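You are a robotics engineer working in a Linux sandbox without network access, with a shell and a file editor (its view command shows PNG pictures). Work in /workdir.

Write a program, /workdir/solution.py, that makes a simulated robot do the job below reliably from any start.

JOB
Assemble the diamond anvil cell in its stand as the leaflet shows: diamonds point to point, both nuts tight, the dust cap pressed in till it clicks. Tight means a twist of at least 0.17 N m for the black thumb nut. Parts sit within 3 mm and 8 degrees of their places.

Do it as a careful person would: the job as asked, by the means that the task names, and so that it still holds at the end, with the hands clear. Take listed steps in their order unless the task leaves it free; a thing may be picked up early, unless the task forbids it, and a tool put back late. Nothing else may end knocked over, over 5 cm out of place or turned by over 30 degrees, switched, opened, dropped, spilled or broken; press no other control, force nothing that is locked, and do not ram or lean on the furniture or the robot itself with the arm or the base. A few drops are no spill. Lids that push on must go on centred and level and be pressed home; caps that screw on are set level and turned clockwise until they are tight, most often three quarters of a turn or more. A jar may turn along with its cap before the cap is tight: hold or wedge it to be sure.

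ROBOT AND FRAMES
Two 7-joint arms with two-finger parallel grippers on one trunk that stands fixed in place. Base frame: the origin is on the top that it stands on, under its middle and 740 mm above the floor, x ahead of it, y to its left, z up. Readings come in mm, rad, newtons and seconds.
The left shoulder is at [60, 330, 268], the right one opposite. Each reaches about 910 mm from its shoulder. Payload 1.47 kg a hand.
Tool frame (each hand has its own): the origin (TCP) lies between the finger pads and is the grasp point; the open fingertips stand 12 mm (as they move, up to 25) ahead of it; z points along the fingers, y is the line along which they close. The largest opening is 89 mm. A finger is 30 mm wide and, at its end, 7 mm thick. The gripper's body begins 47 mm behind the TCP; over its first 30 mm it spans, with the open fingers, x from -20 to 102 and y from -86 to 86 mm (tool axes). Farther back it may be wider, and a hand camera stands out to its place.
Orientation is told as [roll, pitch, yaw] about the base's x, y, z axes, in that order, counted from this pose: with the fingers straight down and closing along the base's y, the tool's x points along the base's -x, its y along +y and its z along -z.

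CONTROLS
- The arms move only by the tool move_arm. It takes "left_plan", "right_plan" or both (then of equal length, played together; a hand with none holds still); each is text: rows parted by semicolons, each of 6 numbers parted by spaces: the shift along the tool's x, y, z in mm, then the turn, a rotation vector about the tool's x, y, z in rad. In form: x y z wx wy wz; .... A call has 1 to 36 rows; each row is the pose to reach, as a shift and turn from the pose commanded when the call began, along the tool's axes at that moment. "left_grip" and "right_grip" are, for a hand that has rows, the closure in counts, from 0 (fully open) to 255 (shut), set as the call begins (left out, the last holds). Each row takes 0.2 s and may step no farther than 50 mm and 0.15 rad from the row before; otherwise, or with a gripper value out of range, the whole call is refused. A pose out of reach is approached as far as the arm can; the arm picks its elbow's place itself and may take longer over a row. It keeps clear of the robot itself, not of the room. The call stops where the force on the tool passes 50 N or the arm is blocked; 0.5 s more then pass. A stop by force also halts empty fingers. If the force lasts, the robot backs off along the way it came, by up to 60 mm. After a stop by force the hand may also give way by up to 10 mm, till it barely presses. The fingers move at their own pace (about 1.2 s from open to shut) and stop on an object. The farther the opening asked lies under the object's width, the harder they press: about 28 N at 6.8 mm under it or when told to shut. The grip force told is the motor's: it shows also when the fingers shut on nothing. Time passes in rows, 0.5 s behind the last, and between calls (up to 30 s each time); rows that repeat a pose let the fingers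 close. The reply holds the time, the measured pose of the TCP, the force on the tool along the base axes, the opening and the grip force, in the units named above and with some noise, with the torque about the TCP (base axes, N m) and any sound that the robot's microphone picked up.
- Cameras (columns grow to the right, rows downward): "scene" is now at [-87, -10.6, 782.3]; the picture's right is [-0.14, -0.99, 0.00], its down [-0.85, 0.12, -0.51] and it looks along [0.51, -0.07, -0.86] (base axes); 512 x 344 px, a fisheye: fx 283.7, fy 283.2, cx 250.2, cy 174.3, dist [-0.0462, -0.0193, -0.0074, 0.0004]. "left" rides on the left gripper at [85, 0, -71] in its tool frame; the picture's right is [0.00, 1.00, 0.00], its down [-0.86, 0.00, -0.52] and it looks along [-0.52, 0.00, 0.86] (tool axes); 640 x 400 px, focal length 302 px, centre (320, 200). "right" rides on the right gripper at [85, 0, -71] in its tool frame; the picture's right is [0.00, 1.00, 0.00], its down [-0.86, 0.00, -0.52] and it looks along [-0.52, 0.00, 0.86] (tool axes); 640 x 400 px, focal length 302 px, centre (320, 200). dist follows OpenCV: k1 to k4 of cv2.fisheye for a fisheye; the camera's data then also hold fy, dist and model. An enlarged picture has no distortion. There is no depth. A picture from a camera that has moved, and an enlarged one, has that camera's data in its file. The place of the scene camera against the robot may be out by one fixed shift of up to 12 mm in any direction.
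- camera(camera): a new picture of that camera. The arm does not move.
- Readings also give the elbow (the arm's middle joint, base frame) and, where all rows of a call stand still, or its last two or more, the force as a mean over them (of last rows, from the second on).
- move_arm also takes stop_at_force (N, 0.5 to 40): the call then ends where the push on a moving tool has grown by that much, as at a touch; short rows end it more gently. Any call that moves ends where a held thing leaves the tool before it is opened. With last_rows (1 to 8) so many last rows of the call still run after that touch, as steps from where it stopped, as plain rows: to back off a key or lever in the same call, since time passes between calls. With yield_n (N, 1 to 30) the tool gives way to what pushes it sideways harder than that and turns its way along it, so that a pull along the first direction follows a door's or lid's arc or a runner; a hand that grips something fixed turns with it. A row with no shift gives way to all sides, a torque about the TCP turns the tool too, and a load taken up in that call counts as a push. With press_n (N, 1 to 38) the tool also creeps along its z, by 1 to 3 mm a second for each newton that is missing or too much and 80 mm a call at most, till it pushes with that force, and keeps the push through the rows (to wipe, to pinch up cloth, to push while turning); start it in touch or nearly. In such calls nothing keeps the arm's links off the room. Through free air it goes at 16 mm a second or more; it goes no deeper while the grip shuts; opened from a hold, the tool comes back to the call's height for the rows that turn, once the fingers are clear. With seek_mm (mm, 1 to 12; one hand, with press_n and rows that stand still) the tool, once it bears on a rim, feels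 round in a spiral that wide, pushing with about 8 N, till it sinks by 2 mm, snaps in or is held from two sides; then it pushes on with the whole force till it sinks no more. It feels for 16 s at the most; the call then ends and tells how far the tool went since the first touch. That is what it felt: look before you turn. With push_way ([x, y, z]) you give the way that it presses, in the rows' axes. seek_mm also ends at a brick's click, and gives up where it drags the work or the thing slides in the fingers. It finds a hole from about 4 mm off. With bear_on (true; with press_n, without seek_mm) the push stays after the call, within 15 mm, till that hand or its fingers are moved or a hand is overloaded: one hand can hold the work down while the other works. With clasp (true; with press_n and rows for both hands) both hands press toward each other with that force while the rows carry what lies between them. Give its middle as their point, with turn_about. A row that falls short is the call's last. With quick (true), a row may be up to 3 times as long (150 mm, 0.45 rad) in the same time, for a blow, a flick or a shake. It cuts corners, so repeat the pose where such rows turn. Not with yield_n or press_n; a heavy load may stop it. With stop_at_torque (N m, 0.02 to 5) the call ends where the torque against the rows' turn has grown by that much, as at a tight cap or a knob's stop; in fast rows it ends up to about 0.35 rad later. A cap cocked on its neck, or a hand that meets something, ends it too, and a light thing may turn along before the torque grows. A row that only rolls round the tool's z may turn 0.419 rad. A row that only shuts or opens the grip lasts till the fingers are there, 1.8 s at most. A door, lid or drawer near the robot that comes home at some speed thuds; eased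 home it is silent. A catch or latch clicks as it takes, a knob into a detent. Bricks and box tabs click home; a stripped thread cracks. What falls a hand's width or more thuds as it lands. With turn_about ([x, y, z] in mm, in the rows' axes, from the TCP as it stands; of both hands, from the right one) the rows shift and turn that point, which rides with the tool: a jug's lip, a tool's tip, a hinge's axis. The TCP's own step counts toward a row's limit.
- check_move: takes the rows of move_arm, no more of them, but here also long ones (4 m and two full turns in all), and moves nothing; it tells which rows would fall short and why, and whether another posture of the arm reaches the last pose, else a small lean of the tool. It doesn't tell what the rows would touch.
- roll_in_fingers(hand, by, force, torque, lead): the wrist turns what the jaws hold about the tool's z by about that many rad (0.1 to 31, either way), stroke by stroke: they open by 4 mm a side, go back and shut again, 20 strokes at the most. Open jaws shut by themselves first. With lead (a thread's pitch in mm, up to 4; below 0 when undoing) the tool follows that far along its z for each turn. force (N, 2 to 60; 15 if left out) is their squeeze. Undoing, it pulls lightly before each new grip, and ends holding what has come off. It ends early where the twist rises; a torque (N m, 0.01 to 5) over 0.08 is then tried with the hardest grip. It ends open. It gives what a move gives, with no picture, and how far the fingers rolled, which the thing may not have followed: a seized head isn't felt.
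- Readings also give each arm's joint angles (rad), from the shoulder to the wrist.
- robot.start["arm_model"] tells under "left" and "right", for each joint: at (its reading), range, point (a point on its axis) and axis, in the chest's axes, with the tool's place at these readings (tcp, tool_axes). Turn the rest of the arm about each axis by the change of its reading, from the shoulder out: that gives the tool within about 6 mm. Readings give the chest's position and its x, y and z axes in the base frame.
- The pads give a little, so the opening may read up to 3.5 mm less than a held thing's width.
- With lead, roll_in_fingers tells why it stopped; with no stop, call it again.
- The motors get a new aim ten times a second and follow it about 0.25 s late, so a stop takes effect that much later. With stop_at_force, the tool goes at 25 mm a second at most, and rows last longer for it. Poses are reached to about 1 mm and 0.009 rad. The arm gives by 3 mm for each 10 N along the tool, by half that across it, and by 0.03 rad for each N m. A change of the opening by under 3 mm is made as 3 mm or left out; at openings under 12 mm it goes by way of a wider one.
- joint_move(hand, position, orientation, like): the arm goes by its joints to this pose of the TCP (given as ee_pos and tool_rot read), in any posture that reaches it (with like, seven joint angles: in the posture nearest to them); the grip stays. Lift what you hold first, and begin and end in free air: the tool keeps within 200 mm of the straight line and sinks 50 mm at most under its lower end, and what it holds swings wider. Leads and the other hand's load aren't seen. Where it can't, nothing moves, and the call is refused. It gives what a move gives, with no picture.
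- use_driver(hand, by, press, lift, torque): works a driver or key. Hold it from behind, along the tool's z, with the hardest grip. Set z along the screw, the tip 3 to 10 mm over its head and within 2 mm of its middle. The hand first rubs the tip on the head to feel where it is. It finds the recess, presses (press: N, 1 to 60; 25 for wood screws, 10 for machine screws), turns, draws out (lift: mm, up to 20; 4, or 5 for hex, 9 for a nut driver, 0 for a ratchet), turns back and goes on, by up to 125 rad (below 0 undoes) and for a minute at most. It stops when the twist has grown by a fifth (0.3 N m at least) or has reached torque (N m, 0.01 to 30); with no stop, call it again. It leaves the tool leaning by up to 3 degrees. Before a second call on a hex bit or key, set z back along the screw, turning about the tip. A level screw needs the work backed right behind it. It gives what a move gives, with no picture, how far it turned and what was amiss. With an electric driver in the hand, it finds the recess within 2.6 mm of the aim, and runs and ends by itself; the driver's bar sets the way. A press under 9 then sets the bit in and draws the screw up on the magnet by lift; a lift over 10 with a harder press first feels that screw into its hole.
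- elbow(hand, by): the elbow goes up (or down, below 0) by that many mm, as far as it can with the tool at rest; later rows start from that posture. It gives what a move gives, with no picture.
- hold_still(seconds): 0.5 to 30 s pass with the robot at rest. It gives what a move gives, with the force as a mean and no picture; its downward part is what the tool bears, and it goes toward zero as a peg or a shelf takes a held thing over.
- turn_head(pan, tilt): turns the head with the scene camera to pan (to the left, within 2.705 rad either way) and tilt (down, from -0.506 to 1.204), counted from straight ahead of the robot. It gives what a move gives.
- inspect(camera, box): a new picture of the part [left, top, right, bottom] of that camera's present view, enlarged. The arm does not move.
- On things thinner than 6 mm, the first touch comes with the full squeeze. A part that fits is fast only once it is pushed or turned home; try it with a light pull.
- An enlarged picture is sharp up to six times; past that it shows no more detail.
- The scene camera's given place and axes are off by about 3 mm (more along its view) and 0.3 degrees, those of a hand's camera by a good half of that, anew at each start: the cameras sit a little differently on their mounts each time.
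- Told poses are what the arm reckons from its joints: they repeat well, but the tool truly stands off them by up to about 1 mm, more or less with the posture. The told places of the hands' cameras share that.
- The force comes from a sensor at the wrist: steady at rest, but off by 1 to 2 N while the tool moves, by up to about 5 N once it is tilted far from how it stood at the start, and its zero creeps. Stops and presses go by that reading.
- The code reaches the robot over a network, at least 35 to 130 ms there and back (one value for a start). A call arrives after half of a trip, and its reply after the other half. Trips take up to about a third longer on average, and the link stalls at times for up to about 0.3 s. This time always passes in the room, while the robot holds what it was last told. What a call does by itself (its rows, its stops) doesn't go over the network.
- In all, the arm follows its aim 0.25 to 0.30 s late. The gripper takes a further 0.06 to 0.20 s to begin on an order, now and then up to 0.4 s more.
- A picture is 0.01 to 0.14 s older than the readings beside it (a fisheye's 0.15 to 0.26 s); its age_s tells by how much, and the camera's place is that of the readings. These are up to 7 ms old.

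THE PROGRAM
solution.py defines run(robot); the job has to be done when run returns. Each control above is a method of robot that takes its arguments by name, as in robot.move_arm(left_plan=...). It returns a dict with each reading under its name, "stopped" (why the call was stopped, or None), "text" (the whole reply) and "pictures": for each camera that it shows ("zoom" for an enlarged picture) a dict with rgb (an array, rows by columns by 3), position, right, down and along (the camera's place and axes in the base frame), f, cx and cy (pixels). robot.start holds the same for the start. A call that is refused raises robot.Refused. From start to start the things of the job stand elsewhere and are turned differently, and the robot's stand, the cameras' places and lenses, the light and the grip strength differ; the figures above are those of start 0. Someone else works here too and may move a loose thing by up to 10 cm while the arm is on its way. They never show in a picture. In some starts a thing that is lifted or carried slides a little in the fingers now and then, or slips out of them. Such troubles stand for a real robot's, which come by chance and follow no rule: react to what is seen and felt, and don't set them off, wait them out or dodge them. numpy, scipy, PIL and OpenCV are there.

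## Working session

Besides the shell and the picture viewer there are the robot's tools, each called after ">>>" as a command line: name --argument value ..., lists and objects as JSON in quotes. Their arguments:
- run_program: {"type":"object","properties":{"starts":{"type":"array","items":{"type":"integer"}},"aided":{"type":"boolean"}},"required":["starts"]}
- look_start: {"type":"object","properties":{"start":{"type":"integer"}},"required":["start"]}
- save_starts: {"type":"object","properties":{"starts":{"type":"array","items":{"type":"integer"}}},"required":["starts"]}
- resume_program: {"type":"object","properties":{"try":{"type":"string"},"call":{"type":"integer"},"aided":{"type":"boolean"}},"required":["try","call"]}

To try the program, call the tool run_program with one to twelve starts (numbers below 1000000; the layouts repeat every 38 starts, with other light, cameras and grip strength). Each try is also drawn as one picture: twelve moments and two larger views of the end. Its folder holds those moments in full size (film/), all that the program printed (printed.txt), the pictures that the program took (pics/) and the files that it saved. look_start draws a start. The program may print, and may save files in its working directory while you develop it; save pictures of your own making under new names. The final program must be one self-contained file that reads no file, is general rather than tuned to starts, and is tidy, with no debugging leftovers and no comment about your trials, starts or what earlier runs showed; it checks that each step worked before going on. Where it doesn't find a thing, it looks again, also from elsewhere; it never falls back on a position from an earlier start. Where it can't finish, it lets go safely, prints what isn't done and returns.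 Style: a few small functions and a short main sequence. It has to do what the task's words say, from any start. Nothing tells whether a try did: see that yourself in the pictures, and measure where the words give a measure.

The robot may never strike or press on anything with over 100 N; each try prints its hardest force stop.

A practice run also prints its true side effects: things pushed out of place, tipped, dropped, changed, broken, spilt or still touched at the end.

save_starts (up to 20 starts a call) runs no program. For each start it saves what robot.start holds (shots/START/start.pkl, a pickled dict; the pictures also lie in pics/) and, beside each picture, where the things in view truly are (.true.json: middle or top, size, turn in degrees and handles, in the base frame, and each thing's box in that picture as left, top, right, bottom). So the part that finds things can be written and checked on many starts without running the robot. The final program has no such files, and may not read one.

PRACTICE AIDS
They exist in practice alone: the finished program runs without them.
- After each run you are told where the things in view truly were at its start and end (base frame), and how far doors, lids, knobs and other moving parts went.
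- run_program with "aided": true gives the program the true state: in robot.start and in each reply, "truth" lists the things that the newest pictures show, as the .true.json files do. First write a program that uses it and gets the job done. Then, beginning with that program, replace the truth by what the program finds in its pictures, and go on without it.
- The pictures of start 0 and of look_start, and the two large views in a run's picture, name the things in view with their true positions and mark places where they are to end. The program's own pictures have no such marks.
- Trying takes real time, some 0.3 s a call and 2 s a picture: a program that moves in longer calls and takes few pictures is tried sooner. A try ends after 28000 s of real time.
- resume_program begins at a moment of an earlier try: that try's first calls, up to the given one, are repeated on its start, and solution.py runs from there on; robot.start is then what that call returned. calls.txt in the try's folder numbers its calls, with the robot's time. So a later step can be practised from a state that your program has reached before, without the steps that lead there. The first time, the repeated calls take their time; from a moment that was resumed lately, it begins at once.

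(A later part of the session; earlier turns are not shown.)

```bash
cd /workdir && for s in 126 127 128 129; do echo "## $s"; grep "DRAGGED\|^!!\|force': 18" runs/044_start$s/log.txt | sed "s/move_arm {'stop_at_force': 18}//" | cut -c1-170; done
```

```text
## 126
      #152  [180.8, 189.8, 44.3] F [-2.7, 4.6, 3.8] w 0.0 {'stopped': 'touch'}
DRAGGED DRILLED [191.1 180.8   8.5] t10 h-173 shift [-17.  17.   0.] moved [ 5.8 10.2  0.3] [196.9 191.    8.8] t0 h148
      #171  [192.0, 195.7, 46.1] F [-0.6, 0.2, 0.5] w 0.0 {'stopped': 'touch'}
DRAGGED DRILLED [197.  191.3   8.1] t0 h148 shift [-17.  17.   0.] moved [-0.1 -0.4  0.3] [196.9 191.    8.4] t0 h148
      #190  [321.8, 174.6, 43.9] F [0.4, 0.1, 0.5] w 0.0 {'stopped': 'touch'}
DRAGGED STUDDED [320.2 175.5   8.3] t0 h18 shift [ 20.8 -12.    0. ] moved [-0.1 -0.3 -0. ] [320.1 175.2   8.3] t0 h18
      #210  [256.2, -250.8, 37.5] F [0.0, -0.1, 0.1] w 0.0 {}
DRAGGED ANVIL [ 279.1 -244.8   15.1] t0 h-0 shift [-23.2  -6.2   0. ] moved None None
!! diamond anvil: lost
      #250  [458.7, -303.6, 39.1] F [1.0, -0.4, 3.5] w 0.0 {}
DRAGGED SPRING [ 433.4 -303.9    7.7] t90 h179 shift [24.  0.  0.] moved [11.9  0.  -3. ] [ 445.3 -303.9    4.7] t0 h-0
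!! guide pin: toppled
      #317  [399.7, -65.5, 31.8] F [0.5, 0.8, 2.5] w 0.0 {}
DRAGGED PIN [405.3 -42.6   4.1] t90 h-145 shift [ -6.2 -23.2   0. ] moved [ -6.3 -22.8   0.1] [399.  -65.4   4.2] t90 h-145
## 127
      #152  [190.6, 72.6, 44.0] F [4.6, -5.8, 12.7] w 0.0 {}
DRAGGED DRILLED [198.3  59.3   8.6] t0 h138 shift [-12.   20.8   0. ] moved [ 0.   0.1 -0.2] [198.4  59.5   8.4] t0 h138
      #172  [190.2, 72.7, 44.2] F [3.1, -5.8, 13.2] w 0.0 {}
DRAGGED DRILLED [198.4  59.5   8.3] t0 h138 shift [-12.   20.8   0. ] moved [-0.2 -0.1  0.2] [198.2  59.4   8.6] t0 h138
      #192  [316.6, 104.6, 44.0] F [3.3, -3.3, 13.6] w 0.0 {}
DRAGGED STUDDED [329.1  92.    8.1] t0 h122 shift [-17.  17.   0.] moved [-6.6  6.7  0.3] [322.5  98.7   8.4] t0 h122
      #213  [237.9, -247.0, 47.9] F [1.8, 1.8, 4.5] w 0.0 {}
DRAGGED ANVIL [ 250.2 -234.8   15. ] t0 h-0 shift [-17. -17.   0.] moved [-15.6 -15.9   0. ] [ 234.5 -250.7   15. ] t0 h0
      #232  [345.0, -184.7, 38.8] F [0.2, -0.1, -0.6] w 0.0 {}
DRAGGED SPRING [ 330.9 -209.6    8.6] t137 h-95 shift [12.  20.8  0. ] moved None None
!! spring stack: lost
!! guide pin: toppled
      #320  [379.5, -62.3, 32.1] F [-1.3, -1.3, 5.5] w 0.0 {}
DRAGGED PIN [361.5 -78.9   4.3] t90 h-139 shift [17. 17.  0.] moved [17.8 16.7 -0.4] [379.3 -62.2   4. ] t90 h-138
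## 128
      #153  [186.1, -44.3, 44.6] F [0.2, 0.2, 0.1] w 0.0 {}
DRAGGED DRILLED [197.5 -25.7   6.7] t9 h-133 shift [-12.  -20.8   0. ] moved [-0.2  0.1  0.2] [197.2 -25.6   6.9] t9 h-132
      #173  [187.2, -44.8, 44.2] F [0.2, 0.4, 0.1] w 6.0 {}
DRAGGED DRILLED [197.4 -25.5   7.1] t9 h-132 shift [-12.  -20.8   0. ] moved [-0.2 -0.1 -0.2] [197.2 -25.5   6.9] t9 h-133
      #192  [350.0, 27.3, 44.9] F [8.1, 4.5, 9.5] w 0.0 {}
DRAGGED STUDDED [363.8  34.8   7.9] t0 h39 shift [-20.8 -12.    0. ] moved [-7.8 -4.8 -0. ] [356.   30.    7.9] t0 h39
      #212  [277.1, -308.4, 55.7] F [1.6, -0.1, 15.1] w 0.0 {}
DRAGGED ANVIL [ 282.6 -324.5   19.3] t178 h-179 shift [-12.   20.8   0. ] moved [-12.1  14.8  -3.4] [ 270.5 -309.7   15.9] t90 h-52
      #231  [402.6, -235.5, 39.9] F [0.0, 0.3, 0.1] w 0.0 {}
DRAGGED SPRING [ 385.2 -252.7    8.8] t40 h52 shift [17. 17.  0.] moved [ 7.5  4.5 -1.1] [ 392.7 -248.1    7.7] t90 h-129
!! guide pin: toppled
      #298  [129.5, -179.5, 34.7] F [0.9, 1.2, 2.9] w 0.0 {}
DRAGGED PIN [ 138.3 -164.2    3.5] t90 h-115 shift [-12.  -20.8   0. ] moved [-11.6 -21.    0.2] [ 126.7 -185.1    3.7] t90 h-115
## 129
      #152  [256.3, 204.0, 42.4] F [4.2, -2.0, 8.9] w 0.0 {}
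DRAGGED DRILLED [268.3 190.8   7.1] t7 h91 shift [-17.  17.   0.] moved [-0.2  0.1 -0.5] [268.1 191.    6.6] t7 h88
      #172  [256.5, 204.1, 42.5] F [3.9, -2.8, 9.1] w 0.0 {}
DRAGGED DRILLED [268.3 190.9   6.9] t7 h90 shift [-17.  17.   0.] moved [-0.1  0.   0. ] [268.2 190.9   6.9] t7 h90
      #192  [377.0, 122.8, 44.4] F [0.7, 0.1, -0.2] w 0.0 {'stopped': 'touch'}
DRAGGED STUDDED [382.7 119.5   8.2] t0 h92 shift [-20.8  12.    0. ] moved [-2.5  1.3 -0. ] [380.2 120.8   8.2] t0 h95
      #212  [298.3, -247.3, 51.2] F [-0.5, 1.2, 8.6] w 0.0 {}
DRAGGED ANVIL [ 313.9 -231.4   19.4] t180 h180 shift [-17. -17.   0.] moved None None
!! diamond anvil: lost
      #251  [328.8, -347.4, 43.3] F [2.0, 3.6, 6.3] w 0.0 {}
DRAGGED SPRING [ 338.9 -335.3   13. ] t1 h0 shift [-17. -17.   0.] moved [-5.5 -7.3 -0.2] [ 333.3 -342.7   12.8] t1 h0
!! guide pin: toppled
      #318  [149.8, -114.6, 33.9] F [0.3, 2.0, 3.5] w 0.0 {}
DRAGGED PIN [154.2 -97.2   3.9] t90 h-112 shift [ -6.2 -23.2   0. ] moved [ -6.6 -22.8  -0. ] [ 147.6 -119.9    3.8] t90 h-112
```

```bash
cd /workdir && wc -l src/* && cat src/i_hands.py
```

```text
  123 src/a_head.py
  102 src/b_solid.py
   77 src/c_models.py
  328 src/d_vision.py
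  229 src/e_arm.py
   60 src/f_ground.py
  126 src/g_bench.py
  176 src/h_survey.py
  226 src/i_hands.py
  111 src/j_main.py
 1558 total


# ---------------------------------------------------------------- handling

SPARE = 6
DETOUR = 9
DRAG = 24
PITCHES = np.radians(np.arange(-90, 181, 15))
Hold = namedtuple("Hold", "pose width cost")


def spins(solid):
    """The turns about its own axis that leave a part as it was."""
    return [spin(a) for a in np.linspace(0, 2 * PI, 2 if solid in PLATENS else 24, endpoint=False)]


def holds(solid, pitches):
    """Ways to have a part between the fingers: the tool's pose when the part stands upright at the origin."""
    kind, (low, high) = KINDS[solid], KINDS[solid].band
    axis, end = np.outer(np.arange(low + 0.25, high, 0.5), UP), tip(kind.width)
    approaches = [(max(high - 5, (low + high) / 2), pitch) for pitch in pitches]
    approaches += [(0, pitch) for pitch in pitches if solid is PIN and 1 < pitch < 2.2]
    for (level, pitch), across, deep in product(approaches, (0, 5, -5, 9, -9, 12, -12), (-1, 0, 1, 2, 3.5, 5)):
        T = tool(level * UP, 0, pitch) @ pose((across, 0, deep - end))
        x, _, z = apply(inv(T), axis).T
        grip = 0.5 * np.clip(np.minimum(15 - abs(x), end - z) / 3, 0, 1).sum() + 1.5
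        if grip > 3.5 and (solid is not STUDDED or pitch == across == 0 and grip < kind.bite + 0.1):
            yield Hold(T, kind.width, 0.5 * max(0, kind.bite - grip) + 0.02 * deep + 0.05 * abs(across))
    if solid is STUDDED:
        yield from [Hold(tool((STUD_X, 0, 72), s * PI / 2), 5.8, 3) for s in SIDES]
    if len(pitches) > 1 and solid not in PLATENS:
        z = solid.pieces[0][:, 2]
        for across, deep in product((0, 6, -6, 11, -11), (0, 1.5, 3) if solid is PIN else (-3, -1, 1, 3)):
            T = tool((0, 0, (z.min() + z.max()) / 2), 0, PI / 2) @ spin(PI / 2) @ pose((across, 0, deep - tip(np.ptp(z))))
            yield Hold(T, np.ptp(z), 4 - deep + 0.05 * abs(across))


def seatings(bench, arms, hold):
    """Options for putting a part that is held in this way into its seat."""
    solid, seat = bench.step.solid, moved_to(bench.stand, bench.seat[:3, 3])
    askew, aside = PI - tilt(hold.pose), norm(inv(hold.pose)[:2, 3])
    if abs(hold.pose[2, 1]) > 0.2 or solid is NUT and (askew > 0.06 or aside > 1.6):
        return []
    return [option for turn in spins(solid)
            for option in bench.options(arms, seat @ turn @ hold.pose, hold.width + SPARE, 6 * askew, turn)]


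def restings(solid, hold):
    """Ways to set a held part down at the origin: the tool's poses, with a cost for how far from upright it will lie."""
    for pitch in np.radians(np.arange(-45, 76, 5)):
        T = tool((0, 0, 0), 0, pitch)
        part = Thing(solid, T @ inv(hold.pose))
        quarters = round(tilt(part.pose) / (PI / 2))
        askew = abs(tilt(part.pose) - quarters * PI / 2)
        quarters %= 2 if solid in EITHER_WAY_UP else 4
        wobble = askew / (0.33 if quarters else KINDS[solid].steady + 1e-6)
        if wobble < 1 and (quarters or solid is not PIN):
            yield 2 * DETOUR * quarters + 3 * wobble ** 2, shifted(T, (*-part.at[:2], -part.points()[:, 2].min()))


def grasps(bench, part, pitches):
    """Options for picking a part up, each with its hold and whether it can go straight to its seat from there."""
    arms, bare = bench.nearest_arms(part.at), Ground([])
    T = part.pose @ moved_to(bench.step.pose, (0, 0, 0))
    if part.solid not in PLATENS:
        lean = min((0, PI / 2, PI), key=lambda level: abs(level - tilt(T)))
        T = pose(part.at) @ spin(heading(T[:3, 2])) @ pose(turn=(0, lean if abs(lean - tilt(T)) < 0.09 else tilt(T), 0))
    frames = [T @ end @ turn for turn in spins(part.solid) for end in [pose(), FLIP][:1 + (part.solid in EITHER_WAY_UP)]]
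    for hold in holds(part.solid, pitches):
        options = [option for frame in frames if frame[2, 2] > -0.1 or part.solid not in EITHER_WAY_UP
                   for option in bench.options(arms, frame @ hold.pose, hold.width + SPARE, hold.cost)]
        if not any(option.cost < 2 * TOUCH for option in options):
            continue
        direct = min([option.cost for option in seatings(bench, arms[:1], hold)], default=np.inf)
        detour = DETOUR + min([cost + bare.crowding(T, hold.width) for cost, T in restings(part.solid, hold)], default=np.inf)
        for option in options:
            blame = 6 * sum(alike(option.pose, T) for T in bench.spent_grasps)
            yield option._replace(cost=option.cost + min(direct, detour) + blame, detail=(hold, direct < detour))


def let_go(bench, arm, rise=20):
    """Open the fingers a little and draw them up. What they held lies loose from then on."""
    bench.add(*arm.held)
    arm.load = None
    arm.grip(arm.opening + SPARE)
    arm.go(arm.above(arm.aim, rise), stride=8)


def take_hold(bench, part):
    """Close a hand on a part. Gives its arm, and whether the part can go straight to its seat in this hold."""
    bench.misses.append(part.at)
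    bench.nearest_arms(part.at)[0].grip(KINDS[part.solid].width + SPARE)
    try:
        _, arm, T, (hold, direct) = bench.choose(grasps(bench, part, [0]), 3)
    except Trouble:
        _, arm, T, (hold, direct) = bench.choose(grasps(bench, part, PITCHES), 3 * TOUCH)
    bench.spent_grasps.append(T)
    bench.travel(arm, arm.above(T, max(30, part.points()[:, 2].max() + 40 - T[2, 3])), hold.width + SPARE)
    arm.feel(T, 5)
    if norm(arm.pose[:3, 3] - T[:3, 3]) > 2.5:
        arm.go(arm.above(arm.aim, 20), stride=8)
        raise Trouble("the fingers did not get down to it")
    arm.grip(0)
    if abs(arm.opening - hold.width) > 2.5:
        let_go(bench, arm)
        raise Trouble("the fingers did not close on it")
    held = inv(arm.pose) @ T @ inv(hold.pose) @ moved_to(bench.step.pose, (0, 0, 0))
    arm.load = Thing(part.solid, shifted(held, (0, -(inv(arm.pose) @ T)[1, 3], 0)))
    bench.misses = []
    if direct:
        bench.spent_grasps.pop()
    return arm, direct


def pick_up(bench, part):
    """Take hold of a part and lift it, but not with the cell hanging on it."""
    arm, direct = take_hold(bench, part)
    start, in_cell = arm.aim, apart(part.at, bench.stand[:3, 3]) < 45
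    if arm.feel(arm.above(start, 25), (8 if part.solid in PLATENS else 4) if in_cell else 40):
        arm.feel(start, 8)
        let_go(bench, arm)
        raise Trouble("it is stuck")
    return arm, direct


def drags(bench, part):
    """Options for setting the shut fingers on a low part, each with a shift that gives it more room."""
    box, top, arms = part.box(), Ground([part]).height(part.at), bench.nearest_arms(part.at)
    for turn, side, pitch in product(spins(None) if top < 45 else [], SIDES, (0, 0.2, -0.2)):
        T, shift = along(tool((*part.at[:2], top), heading(turn[:3, 0]), pitch), -tip(0)), side * DRAG * turn[:3, 0]
        hindered = np.mean([bench.ground.height(box + k * shift) > box[:, 2] + 2 for k in (0.25, 0.5, 0.75, 1)])
        hemmed = np.mean(bench.ground.height(box + shift, 14) > box[:, 2] + 2)
        cramped = bench.ground.crowding(shifted(T, shift), 0) + norm(arms[0].off_base(shifted(T, shift), 150))
        yield from bench.options(arms, T, 0, 200 * hindered + 40 * hemmed + cramped, shift)


def drag(bench, part, options):
    """Draw a part toward the open with the fingertips pressed on it."""
    bench.misses = []
    _, arm, T, shift = bench.choose(options)
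    bench.travel(arm, arm.above(T, max(30, part.points()[:, 2].max() + 40 - T[2, 3])), 0)
    arm.feel(shifted(T, -8 * UP), 3)
    arm.play([shifted(arm.aim, -(25 if part.solid in PLATENS else 5) * GIVE * UP)] * 2)
    arm.feel(shifted(arm.aim, shift), 18)
    arm.go(arm.above(arm.aim, 30), stride=8)
    bench.add(Thing(part.solid, shifted(part.pose, 0.75 * shift)))


def check_hold(bench, arm):
    """See how the part really sits between the fingers."""
    solid, expected = arm.load.solid, arm.pose @ arm.load.pose
    views = [arm.view(expected[:3, 3], 60 if solid in PLATENS else 40 if solid is PIN else 22)]
    matches = [fit(solid, views, shifted(expected, -slide * UP), 0.7, (0.5, 0.5, 1, 0.01, 0.01, 0.01)) for slide in range(10)]
    match = max([*matches, sharpen(solid, views, expected, 0.32, 6)],
                key=lambda m: m.score - norm((m.pose - expected)[:3, 3]) - 60 * tilt(inv(expected) @ m.pose))
    if not convincing(match, views):
        raise Trouble("it has moved in the fingers")
    arm.load.pose = inv(arm.pose) @ match.pose


def present_hold(bench, arm):
    return Hold(moved_to(bench.step.pose, (0, 0, 0)) @ inv(arm.load.pose), arm.opening, 0)


def landings(bench, arm):
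    """Options for setting the held part down on a free spot, from which it must be easy to take or to right."""
    hold, solid = present_hold(bench, arm), arm.load.solid
    spots = bench.ground.free_spots(arm.pose[:3, 3], 70 if solid in (*PLATENS, PIN) else 42)
    for (cost, T), (way, spot), turn in product(restings(solid, hold), spots, spins(None)):
        for option in bench.options([arm], shifted(turn @ T, spot), hold.width + SPARE, cost + way):
            axis = (option.pose @ inv(hold.pose))[:3, 2]
            attitude = (heading(axis) + PI, -0.3) if abs(axis[2]) < 0.5 else (arm.outward(spot), 0)
            later = min([2 * DETOUR, *(o.cost for o in bench.options([arm], tool(spot + 36 * UP, *attitude), 30))])
            yield option._replace(cost=option.cost + later)


def set_down(bench, arm):
    """Put the held part down, as nearly upright as can be."""
    T = bench.choose(landings(bench, arm), np.inf).pose
    bench.travel(arm, shifted(T, (TALLEST_PART if bench.lost else 30) * UP))
    arm.feel(shifted(T, 5 * UP), 4) or arm.feel(shifted(T, -8 * UP), 3, 1.2)


def empty_hands(bench):
    """Put down what the hands hold. What has slipped into an unknown hold is lowered where it is."""
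    for arm in [arm for arm in bench.arms if arm.shut]:
        arm.grip(0)
        if arm.load:
            set_down(bench, arm)
        elif arm.opening > 3:
            arm.feel(moved_to(arm.aim, (*arm.aim[:2, 3], 0)), 3)
        let_go(bench, arm, 70)


def lower(arm, height):
    """Bring the held part down till the tool is at this height; where it lands on a rim, feel round for the hole."""
    for _ in range(3):
        if not arm.feel(moved_to(arm.aim, (*arm.aim[:2, 3], height - 7)), 4, 2):
            raise Trouble("it met nothing in its seat")
        if arm.pose[2, 3] < height + 1.5:
            return
        arm.play([arm.aim] * 3, press_n=8, seek_mm=3, push_way=list(-arm.aim[2, :3]))
    raise Trouble("it does not go into its seat")


def vantages(bench, arm, yaw):
    """Options for seeing the cell with a part in the hand. While the cell is open, the part is kept beside it."""
    height, offsets = (143, [(-39, 0)]) if bench.closed else (120, product((-39, 0, 25), (75, -75)))
    for offset in offsets:
        T = tool(bench.stand[:3, 3] + height * UP, yaw) @ pose((*offset, 0))
        T = shifted(T, max(0, *bench.clearances(arm, [T]) - T[2, 3]) * UP)
        yield Option(arm.strain(T) + (apart(T[:3, 3], arm.pose[:3, 3]) + T[2, 3] + offset[0] / 2) / 50, arm, T, None)


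def insert(bench, arm):
    """Carry the held part to the cell, check both in pictures and lower it into its seat."""
    solid = arm.load.solid
    _, _, T, turn = bench.choose(seatings(bench, [arm], present_hold(bench, arm)))
    bench.travel(arm, bench.choose(vantages(bench, arm, lean_and_yaw(T)[1])).pose)
    check_hold(bench, arm)
    view = arm.view(bench.stand[:3, 3] + 40 * UP, 65).without(arm.held)
    view.blockers = bench.cell
    follow_stand(bench, [view])
    T = bench.choose([o for o in seatings(bench, [arm], present_hold(bench, arm)) if np.allclose(o.detail, turn)]).pose
    bench.travel(arm, shifted(T, (KINDS[solid].run + 10) * UP))
    lower(arm, T[2, 3] + PROUD.get(solid, 0))
```

```bash
cd /workdir && cat src/a_head.py src/e_arm.py
```

```text
"""Assemble the diamond anvil cell in its loading stand, in the leaflet's order.

Every thing is found by fitting a model of its edges to pictures from the hand cameras.
Lengths are in mm, angles in rad; a pose is a 4 x 4 matrix in the base frame.
"""
import copy
import re
from collections import namedtuple
from functools import lru_cache
from itertools import islice, product

import cv2
import numpy as np
from scipy import ndimage
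from scipy.spatial.transform import Rotation

PI = np.pi
UP = np.array([0.0, 0.0, 1.0])
SIDES, CORNERS = (1, -1), ((1, 1), (1, -1), (-1, 1), (-1, -1))
inv, norm = np.linalg.inv, np.linalg.norm


class Trouble(Exception):
    """A step did not work out as planned."""


# ---------------------------------------------------------------- geometry

def pose(at=(0, 0, 0), turn=(0, 0, 0)):
    """The pose with this origin and this rotation vector."""
    T = np.eye(4)
    T[:3, :3] = Rotation.from_rotvec(turn).as_matrix()
    T[:3, 3] = at
    return T


def spin(angle):
    return pose(turn=(0, 0, angle))


def shifted(T, by):
    return pose(by) @ T


def moved_to(T, at):
    return shifted(T, np.asarray(at) - T[:3, 3])


def along(T, by):
    return T @ pose((0, 0, by))


def apply(T, points):
    return np.asarray(points) @ T[:3, :3].T + T[:3, 3]


def rotvec(T):
    return Rotation.from_matrix(T[:3, :3]).as_rotvec()


def unit(v):
    return v / np.maximum(np.linalg.norm(v, axis=-1, keepdims=True), 1e-9)


def wrap(angle, period=2 * PI):
    return (angle + period / 2) % period - period / 2


def heading(v):
    return np.arctan2(v[1], v[0])


def tilt(T):
    return np.arccos(np.clip(T[2, 2], -1, 1))


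def apart(a, b):
    """Level distance between two points."""
    return np.hypot(a[0] - b[0], a[1] - b[1])


def between(A, B):
    """How far two poses are apart, with a turn counted as the way that it moves a point 150 mm off."""
    return norm((A - B)[:3, 3]) + 150 * norm(rotvec(inv(A) @ B))


def alike(A, B, closeness=1):
    return (norm((A - B)[:3], axis=0) < closeness * np.array([0.63, 0.63, 0.245, 40])).all()


def leaning(angle, toward):
    """The rotation that leans the z axis by an angle toward a heading."""
    return pose(turn=angle * np.array([-np.sin(toward), np.cos(toward), 0]))


def leanings(angles, spacing):
    """Rotations that spread the z axis evenly over the cones of these angles."""
    return [leaning(a, h) for a in angles
            for h in np.linspace(0, 2 * PI, max(1, round(2 * PI * np.sin(a) / spacing)), endpoint=False)]


def grid(centre, half, cell):
    """Points on the level plane through centre; rows run along x, columns along y."""
    n = round(half / cell)
    return np.moveaxis(np.mgrid[-n:n + 1, -n:n + 1, :1][..., 0], 0, -1) * cell + centre


def disc(radius):
    return (np.hypot(*np.mgrid[-radius:radius + 1, -radius:radius + 1]) < radius + 0.5).astype(np.uint8)


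def peaks(values, points, count, spacing):
    """The highest values on a grid of points, with their points, some way apart."""
    found = []
    for _ in range(count):
        at = np.unravel_index(values.argmax(), values.shape)
        found.append((values[at], points[at]))
        values = np.where(norm((points - points[at])[..., :2], axis=-1) < spacing, -np.inf, values)
    return found


FLIP = pose(turn=(0, PI, 0))



# ---------------------------------------------------------------- the arms

LENS = np.array([85.0, 0, -71])
WIDE_OPEN = 88.7
GIVE = 0.3  # mm for each newton along the tool
UPPER_ARM, FOREARM, FOREARM_CRANK, HAND_LENGTH, WRIST_OFFSET = 297.7, 351.2, 0.2225, 247, 76
TRUNK_SLANT = (-0.17, 0)
Posture = namedtuple("Posture", "wrist elbow bend easy_yaw")


def tool(at, yaw, pitch=0):
    """A pose of the tool with its fingers down; a positive pitch swings the camera's side up."""
    return pose(at) @ spin(yaw) @ pose(turn=(0, pitch, 0)) @ FLIP


def viewpoint(point, distance, yaw, slant, pitch=0):
    """The tool's pose from which its camera sees a point at a slant from the fingers' direction."""
    T = tool((0, 0, 0), yaw, pitch)
    return moved_to(T, point - apply(T, LENS + distance * np.array([-np.sin(slant), 0, np.cos(slant)])))


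def lean_and_yaw(T):
    """A tool's rotation as a turn about the vertical, followed by a lean (a level rotation vector)."""
    upright = T @ FLIP
    lean = leaning(tilt(upright), heading(upright[:3, 2]))
    return rotvec(lean), heading((inv(lean) @ upright)[:3, 0])


def tip(opening):
    """How far the fingertips stand ahead of the TCP."""
    return np.interp(opening, (0, 12, 26, 33, 47, 61, 75, 89), (24.6, 25.5, 25.5, 24.9, 23.5, 21.2, 17.3, 12.5))


def fingers(opening):
    """Blocks in the tool's frame: two fingertips, two fingers, then their links."""
    return [(0, s * (opening + thick) / 2, wide / 2, thick / 2, tip(opening) - back, tip(opening) - front)
            for wide, thick, front, back in ((30, 7, 0, 12), (30, 13, 11, 42), (32, 26, 42, 62), (38, 42, 62, 90))
            for s in SIDES]


class Arm:
    def __init__(self, robot, name):
        self.robot, self.name = robot, name
        self.side = 1 if name == "left" else -1
        self.shoulder = np.array([60, 330 * self.side, 268])
        self.mount, self.white, self.load, self.heard_click = np.eye(4), None, None, False
        self.way_back, self.stalls, self.shut, self.knocks = [], [], False, 0
        self.read(robot.start)
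        self.lens = View(robot.start["pictures"][name], self)
        self.lens.told = inv(self.pose) @ self.lens.told

    def read(self, reply):
        opening = reply[self.name + "_gripper_width"]
        slipped = self.load and (abs(opening - self.opening) > 3 or "left the tool" in reply["text"])
        turn = Rotation.from_euler("xyz", reply[self.name + "_tool_rot"]).as_rotvec()
        self.aim = self.pose = pose(reply[self.name + "_ee_pos"], turn) @ FLIP
        self.reply, self.opening = reply, opening
        self.winding = self.side * reply[self.name + "_joint angles"][6]
        self.heard_click |= "snap" in (reply.get("heard") or "")
        if slipped:
            self.load = None
            raise Trouble("it has slipped from the fingers")
        return reply

    @property
    def held(self):
        """What the hand holds, in the base frame: one thing or none."""
        return [Thing(self.load.solid, self.pose @ self.load.pose)] if self.load else []

    @property
    def stride(self):
        return 20 if self.load else 40

    def outward(self, point):
        """The yaw that turns the camera's side away from the shoulder, with the hand over this point."""
        return heading(point - self.shoulder) + PI

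    def off_base(self, T, room):
        """The level shift that brings a pose this far from the axis of the arm's base, if it is nearer."""
        return max(0, room - apart(T[:3, 3], self.shoulder)) * unit((T[:3, 3] - self.shoulder) * (1, 1, 0))

    def above(self, T, by):
        """The pose from which the fingers come down to T: in the plane of their pads, and off the arm's base."""
        way = UP + self.off_base(T, 130) / 28
        return shifted(T, by * unit(way - way @ T[:3, 1] * T[:3, 1]))

    def way_out(self, T):
        """The poses by which the hand leaves T: off its arm's base, then upright out from between the two bases."""
        T = shifted(T, self.off_base(T, 125))
        at, winding = np.maximum(T[:3, 3], (275, -np.inf, 0)), wrap(lean_and_yaw(T)[1] - self.posture(T).easy_yaw)
        return [T, tool(at, self.outward(at) + np.clip(winding, -2.2, 2.2))]

    def posture(self, T):
        """The arm with its elbow at the highest: also the wrist's bend, and the yaw in the middle of its range."""
        back = self.shoulder - along(T, -HAND_LENGTH)[:3, 3]
        for _ in range(4):
            aside = unit(back - back @ T[:3, 2] * T[:3, 2])
            wrist = along(T, -HAND_LENGTH)[:3, 3] + WRIST_OFFSET * aside
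            span, inward = norm(self.shoulder - wrist), unit(self.shoulder - wrist)
            rise = np.arccos(min(1, (span ** 2 + FOREARM ** 2 - UPPER_ARM ** 2) / (2 * span * FOREARM)))
            upward = unit(UP - inward[2] * inward)
            to_elbow, back = (np.cos(a) * inward + np.sin(a) * upward for a in (rise, rise + FOREARM_CRANK))
        easy_yaw = heading(apply(pose(turn=-lean_and_yaw(T)[0]), -aside)) + PI
        return Posture(wrist, wrist + FOREARM * to_elbow, np.arctan2(back @ aside, -back @ T[:3, 2]), easy_yaw)

    def rows(self, poses):
        rows, last = [], np.zeros(3)
        for T in poses:
            step = inv(self.aim) @ T
            last = min((rotvec(step) + 2 * PI * k * unit(rotvec(step)) for k in (0, 1, -1)), key=lambda v: norm(v - last))
            rows.append(" ".join(f"{v:.4f}" for v in (*step[:3, 3], *last)))
        return {self.name + "_plan": "; ".join(rows)}

    def play(self, poses, opening=None, **options):
        """One call of move_arm. The aim is kept by reckoning, since the pose that is read jitters about it."""
        if opening is not None:
            options[self.name + "_grip"], self.shut = round(255 * (1 - min(opening / WIDE_OPEN, 1))), opening == 0
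        trust = max(0.3, 1 - 60 / (60 + norm(poses[-1][:3, 3] - self.aim[:3, 3])))
        reply = self.read(self.robot.move_arm(**self.rows(poses), **options))
        off = inv(poses[-1]) @ self.pose
        if not reply["stopped"] and "press_n" not in options and norm(off[:3, 3]) < 2.5 and norm(rotvec(off)) < 0.03:
            self.aim = poses[-1] @ pose(trust * off[:3, 3], trust * rotvec(off))
        return reply

    def path(self, goals, stride, turn=0.13):
        """Poses that lead through the goals in short steps, with the wrist kept inside its range."""
        (lean, yaw), at, poses = lean_and_yaw(self.aim), self.aim[:3, 3], []
        yaw += 2 * PI * round((self.winding + self.posture(self.aim).easy_yaw - yaw) / (2 * PI))
        for goal in goals:
            (new_lean, new_yaw), to = lean_and_yaw(goal), goal[:3, 3]
            new_yaw += 2 * PI * round((self.posture(goal).easy_yaw - new_yaw) / (2 * PI))
            n = int(max(norm(to - at) / stride, np.hypot(norm(new_lean - lean), new_yaw - yaw) / turn) + 0.999)
            poses += [pose(at + k * (to - at), lean + k * (new_lean - lean)) @ spin(yaw + k * (new_yaw - yaw)) @ FLIP
                      for k in np.arange(1, n + 1) / n]
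            at, lean, yaw = to, new_lean, new_yaw
        return poses or [self.aim]

    def margins(self, T):
        """How far a pose is from the ends of the joints and from the robot itself: 0 at a limit, 1 well inside it."""
        wrist, elbow, bend, easy_yaw = self.posture(T)
        from_trunk = min(apart(p, np.multiply(TRUNK_SLANT, p[2])) for p in np.linspace(elbow, wrist, 5))
        from_other = min(apart(p, self.shoulder * (1, -1, 1)) for p in (wrist, apply(T, LENS)))
        return np.array([(3 - abs(wrap(lean_and_yaw(T)[1] - easy_yaw))) / 0.3, (bend - 0.2) / 0.25, (from_trunk - 125) / 50,
                         (apart(wrist, self.shoulder) - 115) / 40, (from_other - 170) / 40,
                         (640 - norm(wrist - self.shoulder)) / 40])

    def strain(self, T):
        """A cost for leaning the hand and for nearing the arm's limits."""
        margins = self.margins(T)
        return (PI - tilt(T)) ** 2 - 0.03 * margins[0] + 5 * np.maximum(1 - margins, 0).sum() if margins.min() > 0 else np.inf

    def can(self, *goals):
        """Whether the arm gets through these poses and away again with its elbow up, leaving out one row at most."""
        away = self.way_out(shifted(goals[-1], max(0, 145 - goals[-1][2, 3]) * UP))
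        if min(self.margins(T).min() for T in self.path([*goals, *away], 40)) < min(0, self.margins(self.aim).min()) - 0.1:
            return False
        self.raise_elbow()
        poses = self.path(goals, 40)
        poses = poses[::-1 - len(poses) // 36][::-1]
        short = re.search(r"fall short: rows? (\d+)(,)?", self.robot.check_move(**self.rows(poses))["text"])
        return not short or not short[2] and int(short[1]) < len(poses) - 1

    def sag(self):
        return self.posture(self.pose).elbow[2] - self.reply[self.name + "_elbow"][2]

    def raise_elbow(self):
        if self.sag() > 12:
            self.reply = self.robot.elbow(hand=self.name, by=300)

    def follow(self, poses, opening=None):
        """Play poses, a few at a time while the hand leans, cutting a corner that the arm cannot reach into.

        Tells what hindered the arm, if anything did.
        """
        cuts, sag = 0, self.sag()
        while poses:
            size = 36 if all(T[2, 2] < -0.85 for T in poses) else 6
            batch, poses = poses[:size], poses[size:]
            self.raise_elbow()
            if stop := self.play(batch, opening)["stopped"]:
                self.knocks += 1
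                return stop
            if between(self.pose, batch[-1]) > 10:
                cuts, ahead = cuts + 1, batch[np.argmin([between(self.pose, T) for T in batch]):] + poses
                poses = self.path(ahead[min(cuts, len(ahead) - 1):], 45, 0.14)
            if cuts > 3 or poses and self.sag() > max(sag, 150):
                return "fell short"

    def retreat(self, poses):
        """Go back along these poses. An arm that keeps getting stuck up in the air goes by its joints to where it began."""
        reached = np.argmin([between(self.pose, T) for T in poses])
        self.follow(self.path(poses[reached::-1] + (self.way_back if reached < 8 else []), 45, 0.14))
        self.way_back = []
        if sum(alike(self.pose, T) for T in self.stalls) > 1 and self.pose[2, 3] > 130:
            at, turn, joints = (self.robot.start[self.name + key] for key in ("_ee_pos", "_tool_rot", "_joint angles"))
            self.read(self.robot.joint_move(hand=self.name, position=at, orientation=turn, like=joints))
        self.stalls.append(self.pose)

    def go(self, *goals, stride=None, opening=None):
        """Move through free air. Where the arm does not get through, it goes back the way it came."""
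        poses = [self.aim, *self.path(goals, stride or self.stride)]
        hindrance = self.follow(poses[1:] + poses[-1:] * 2, opening)
        if hindrance == "fell short":
            self.retreat(poses)
        if hindrance:
            raise Trouble(f"the {self.name} arm {hindrance}")

    def feel(self, goal, force, stride=4):
        """Go toward a pose till something pushes back. Tells whether something did."""
        stop = self.play(self.path([goal], stride, 0.05)[:36], stop_at_force=force)["stopped"]
        if stop and "blocked" in stop:
            raise Trouble(f"the {self.name} arm {stop}")
        return bool(stop)

    def grip(self, opening):
        self.play([self.aim], opening)

    def view(self, centre=None, half=None):
        """A picture from the hand's camera: the whole, or an enlarged part that spans half to each side of a point."""
        if centre is None:
            picture = self.robot.camera(camera=self.name)["pictures"][self.name]
        else:
            ball = apply(inv(self.pose), centre) + half * np.r_[np.eye(3), -np.eye(3)] @ self.lens.camera[:3, :3].T
            pixels = np.clip(self.lens.project(ball), 0, self.lens.rgb.shape[1::-1])
            box = [int(v) for v in (*pixels.min(0), *pixels.max(0))]
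            picture = self.robot.inspect(camera=self.name, box=box)["pictures"]["zoom"]
        return View(picture, self).without([Thing(Solid(blocks=fingers(self.opening)[:6]), self.pose)], 0)
```

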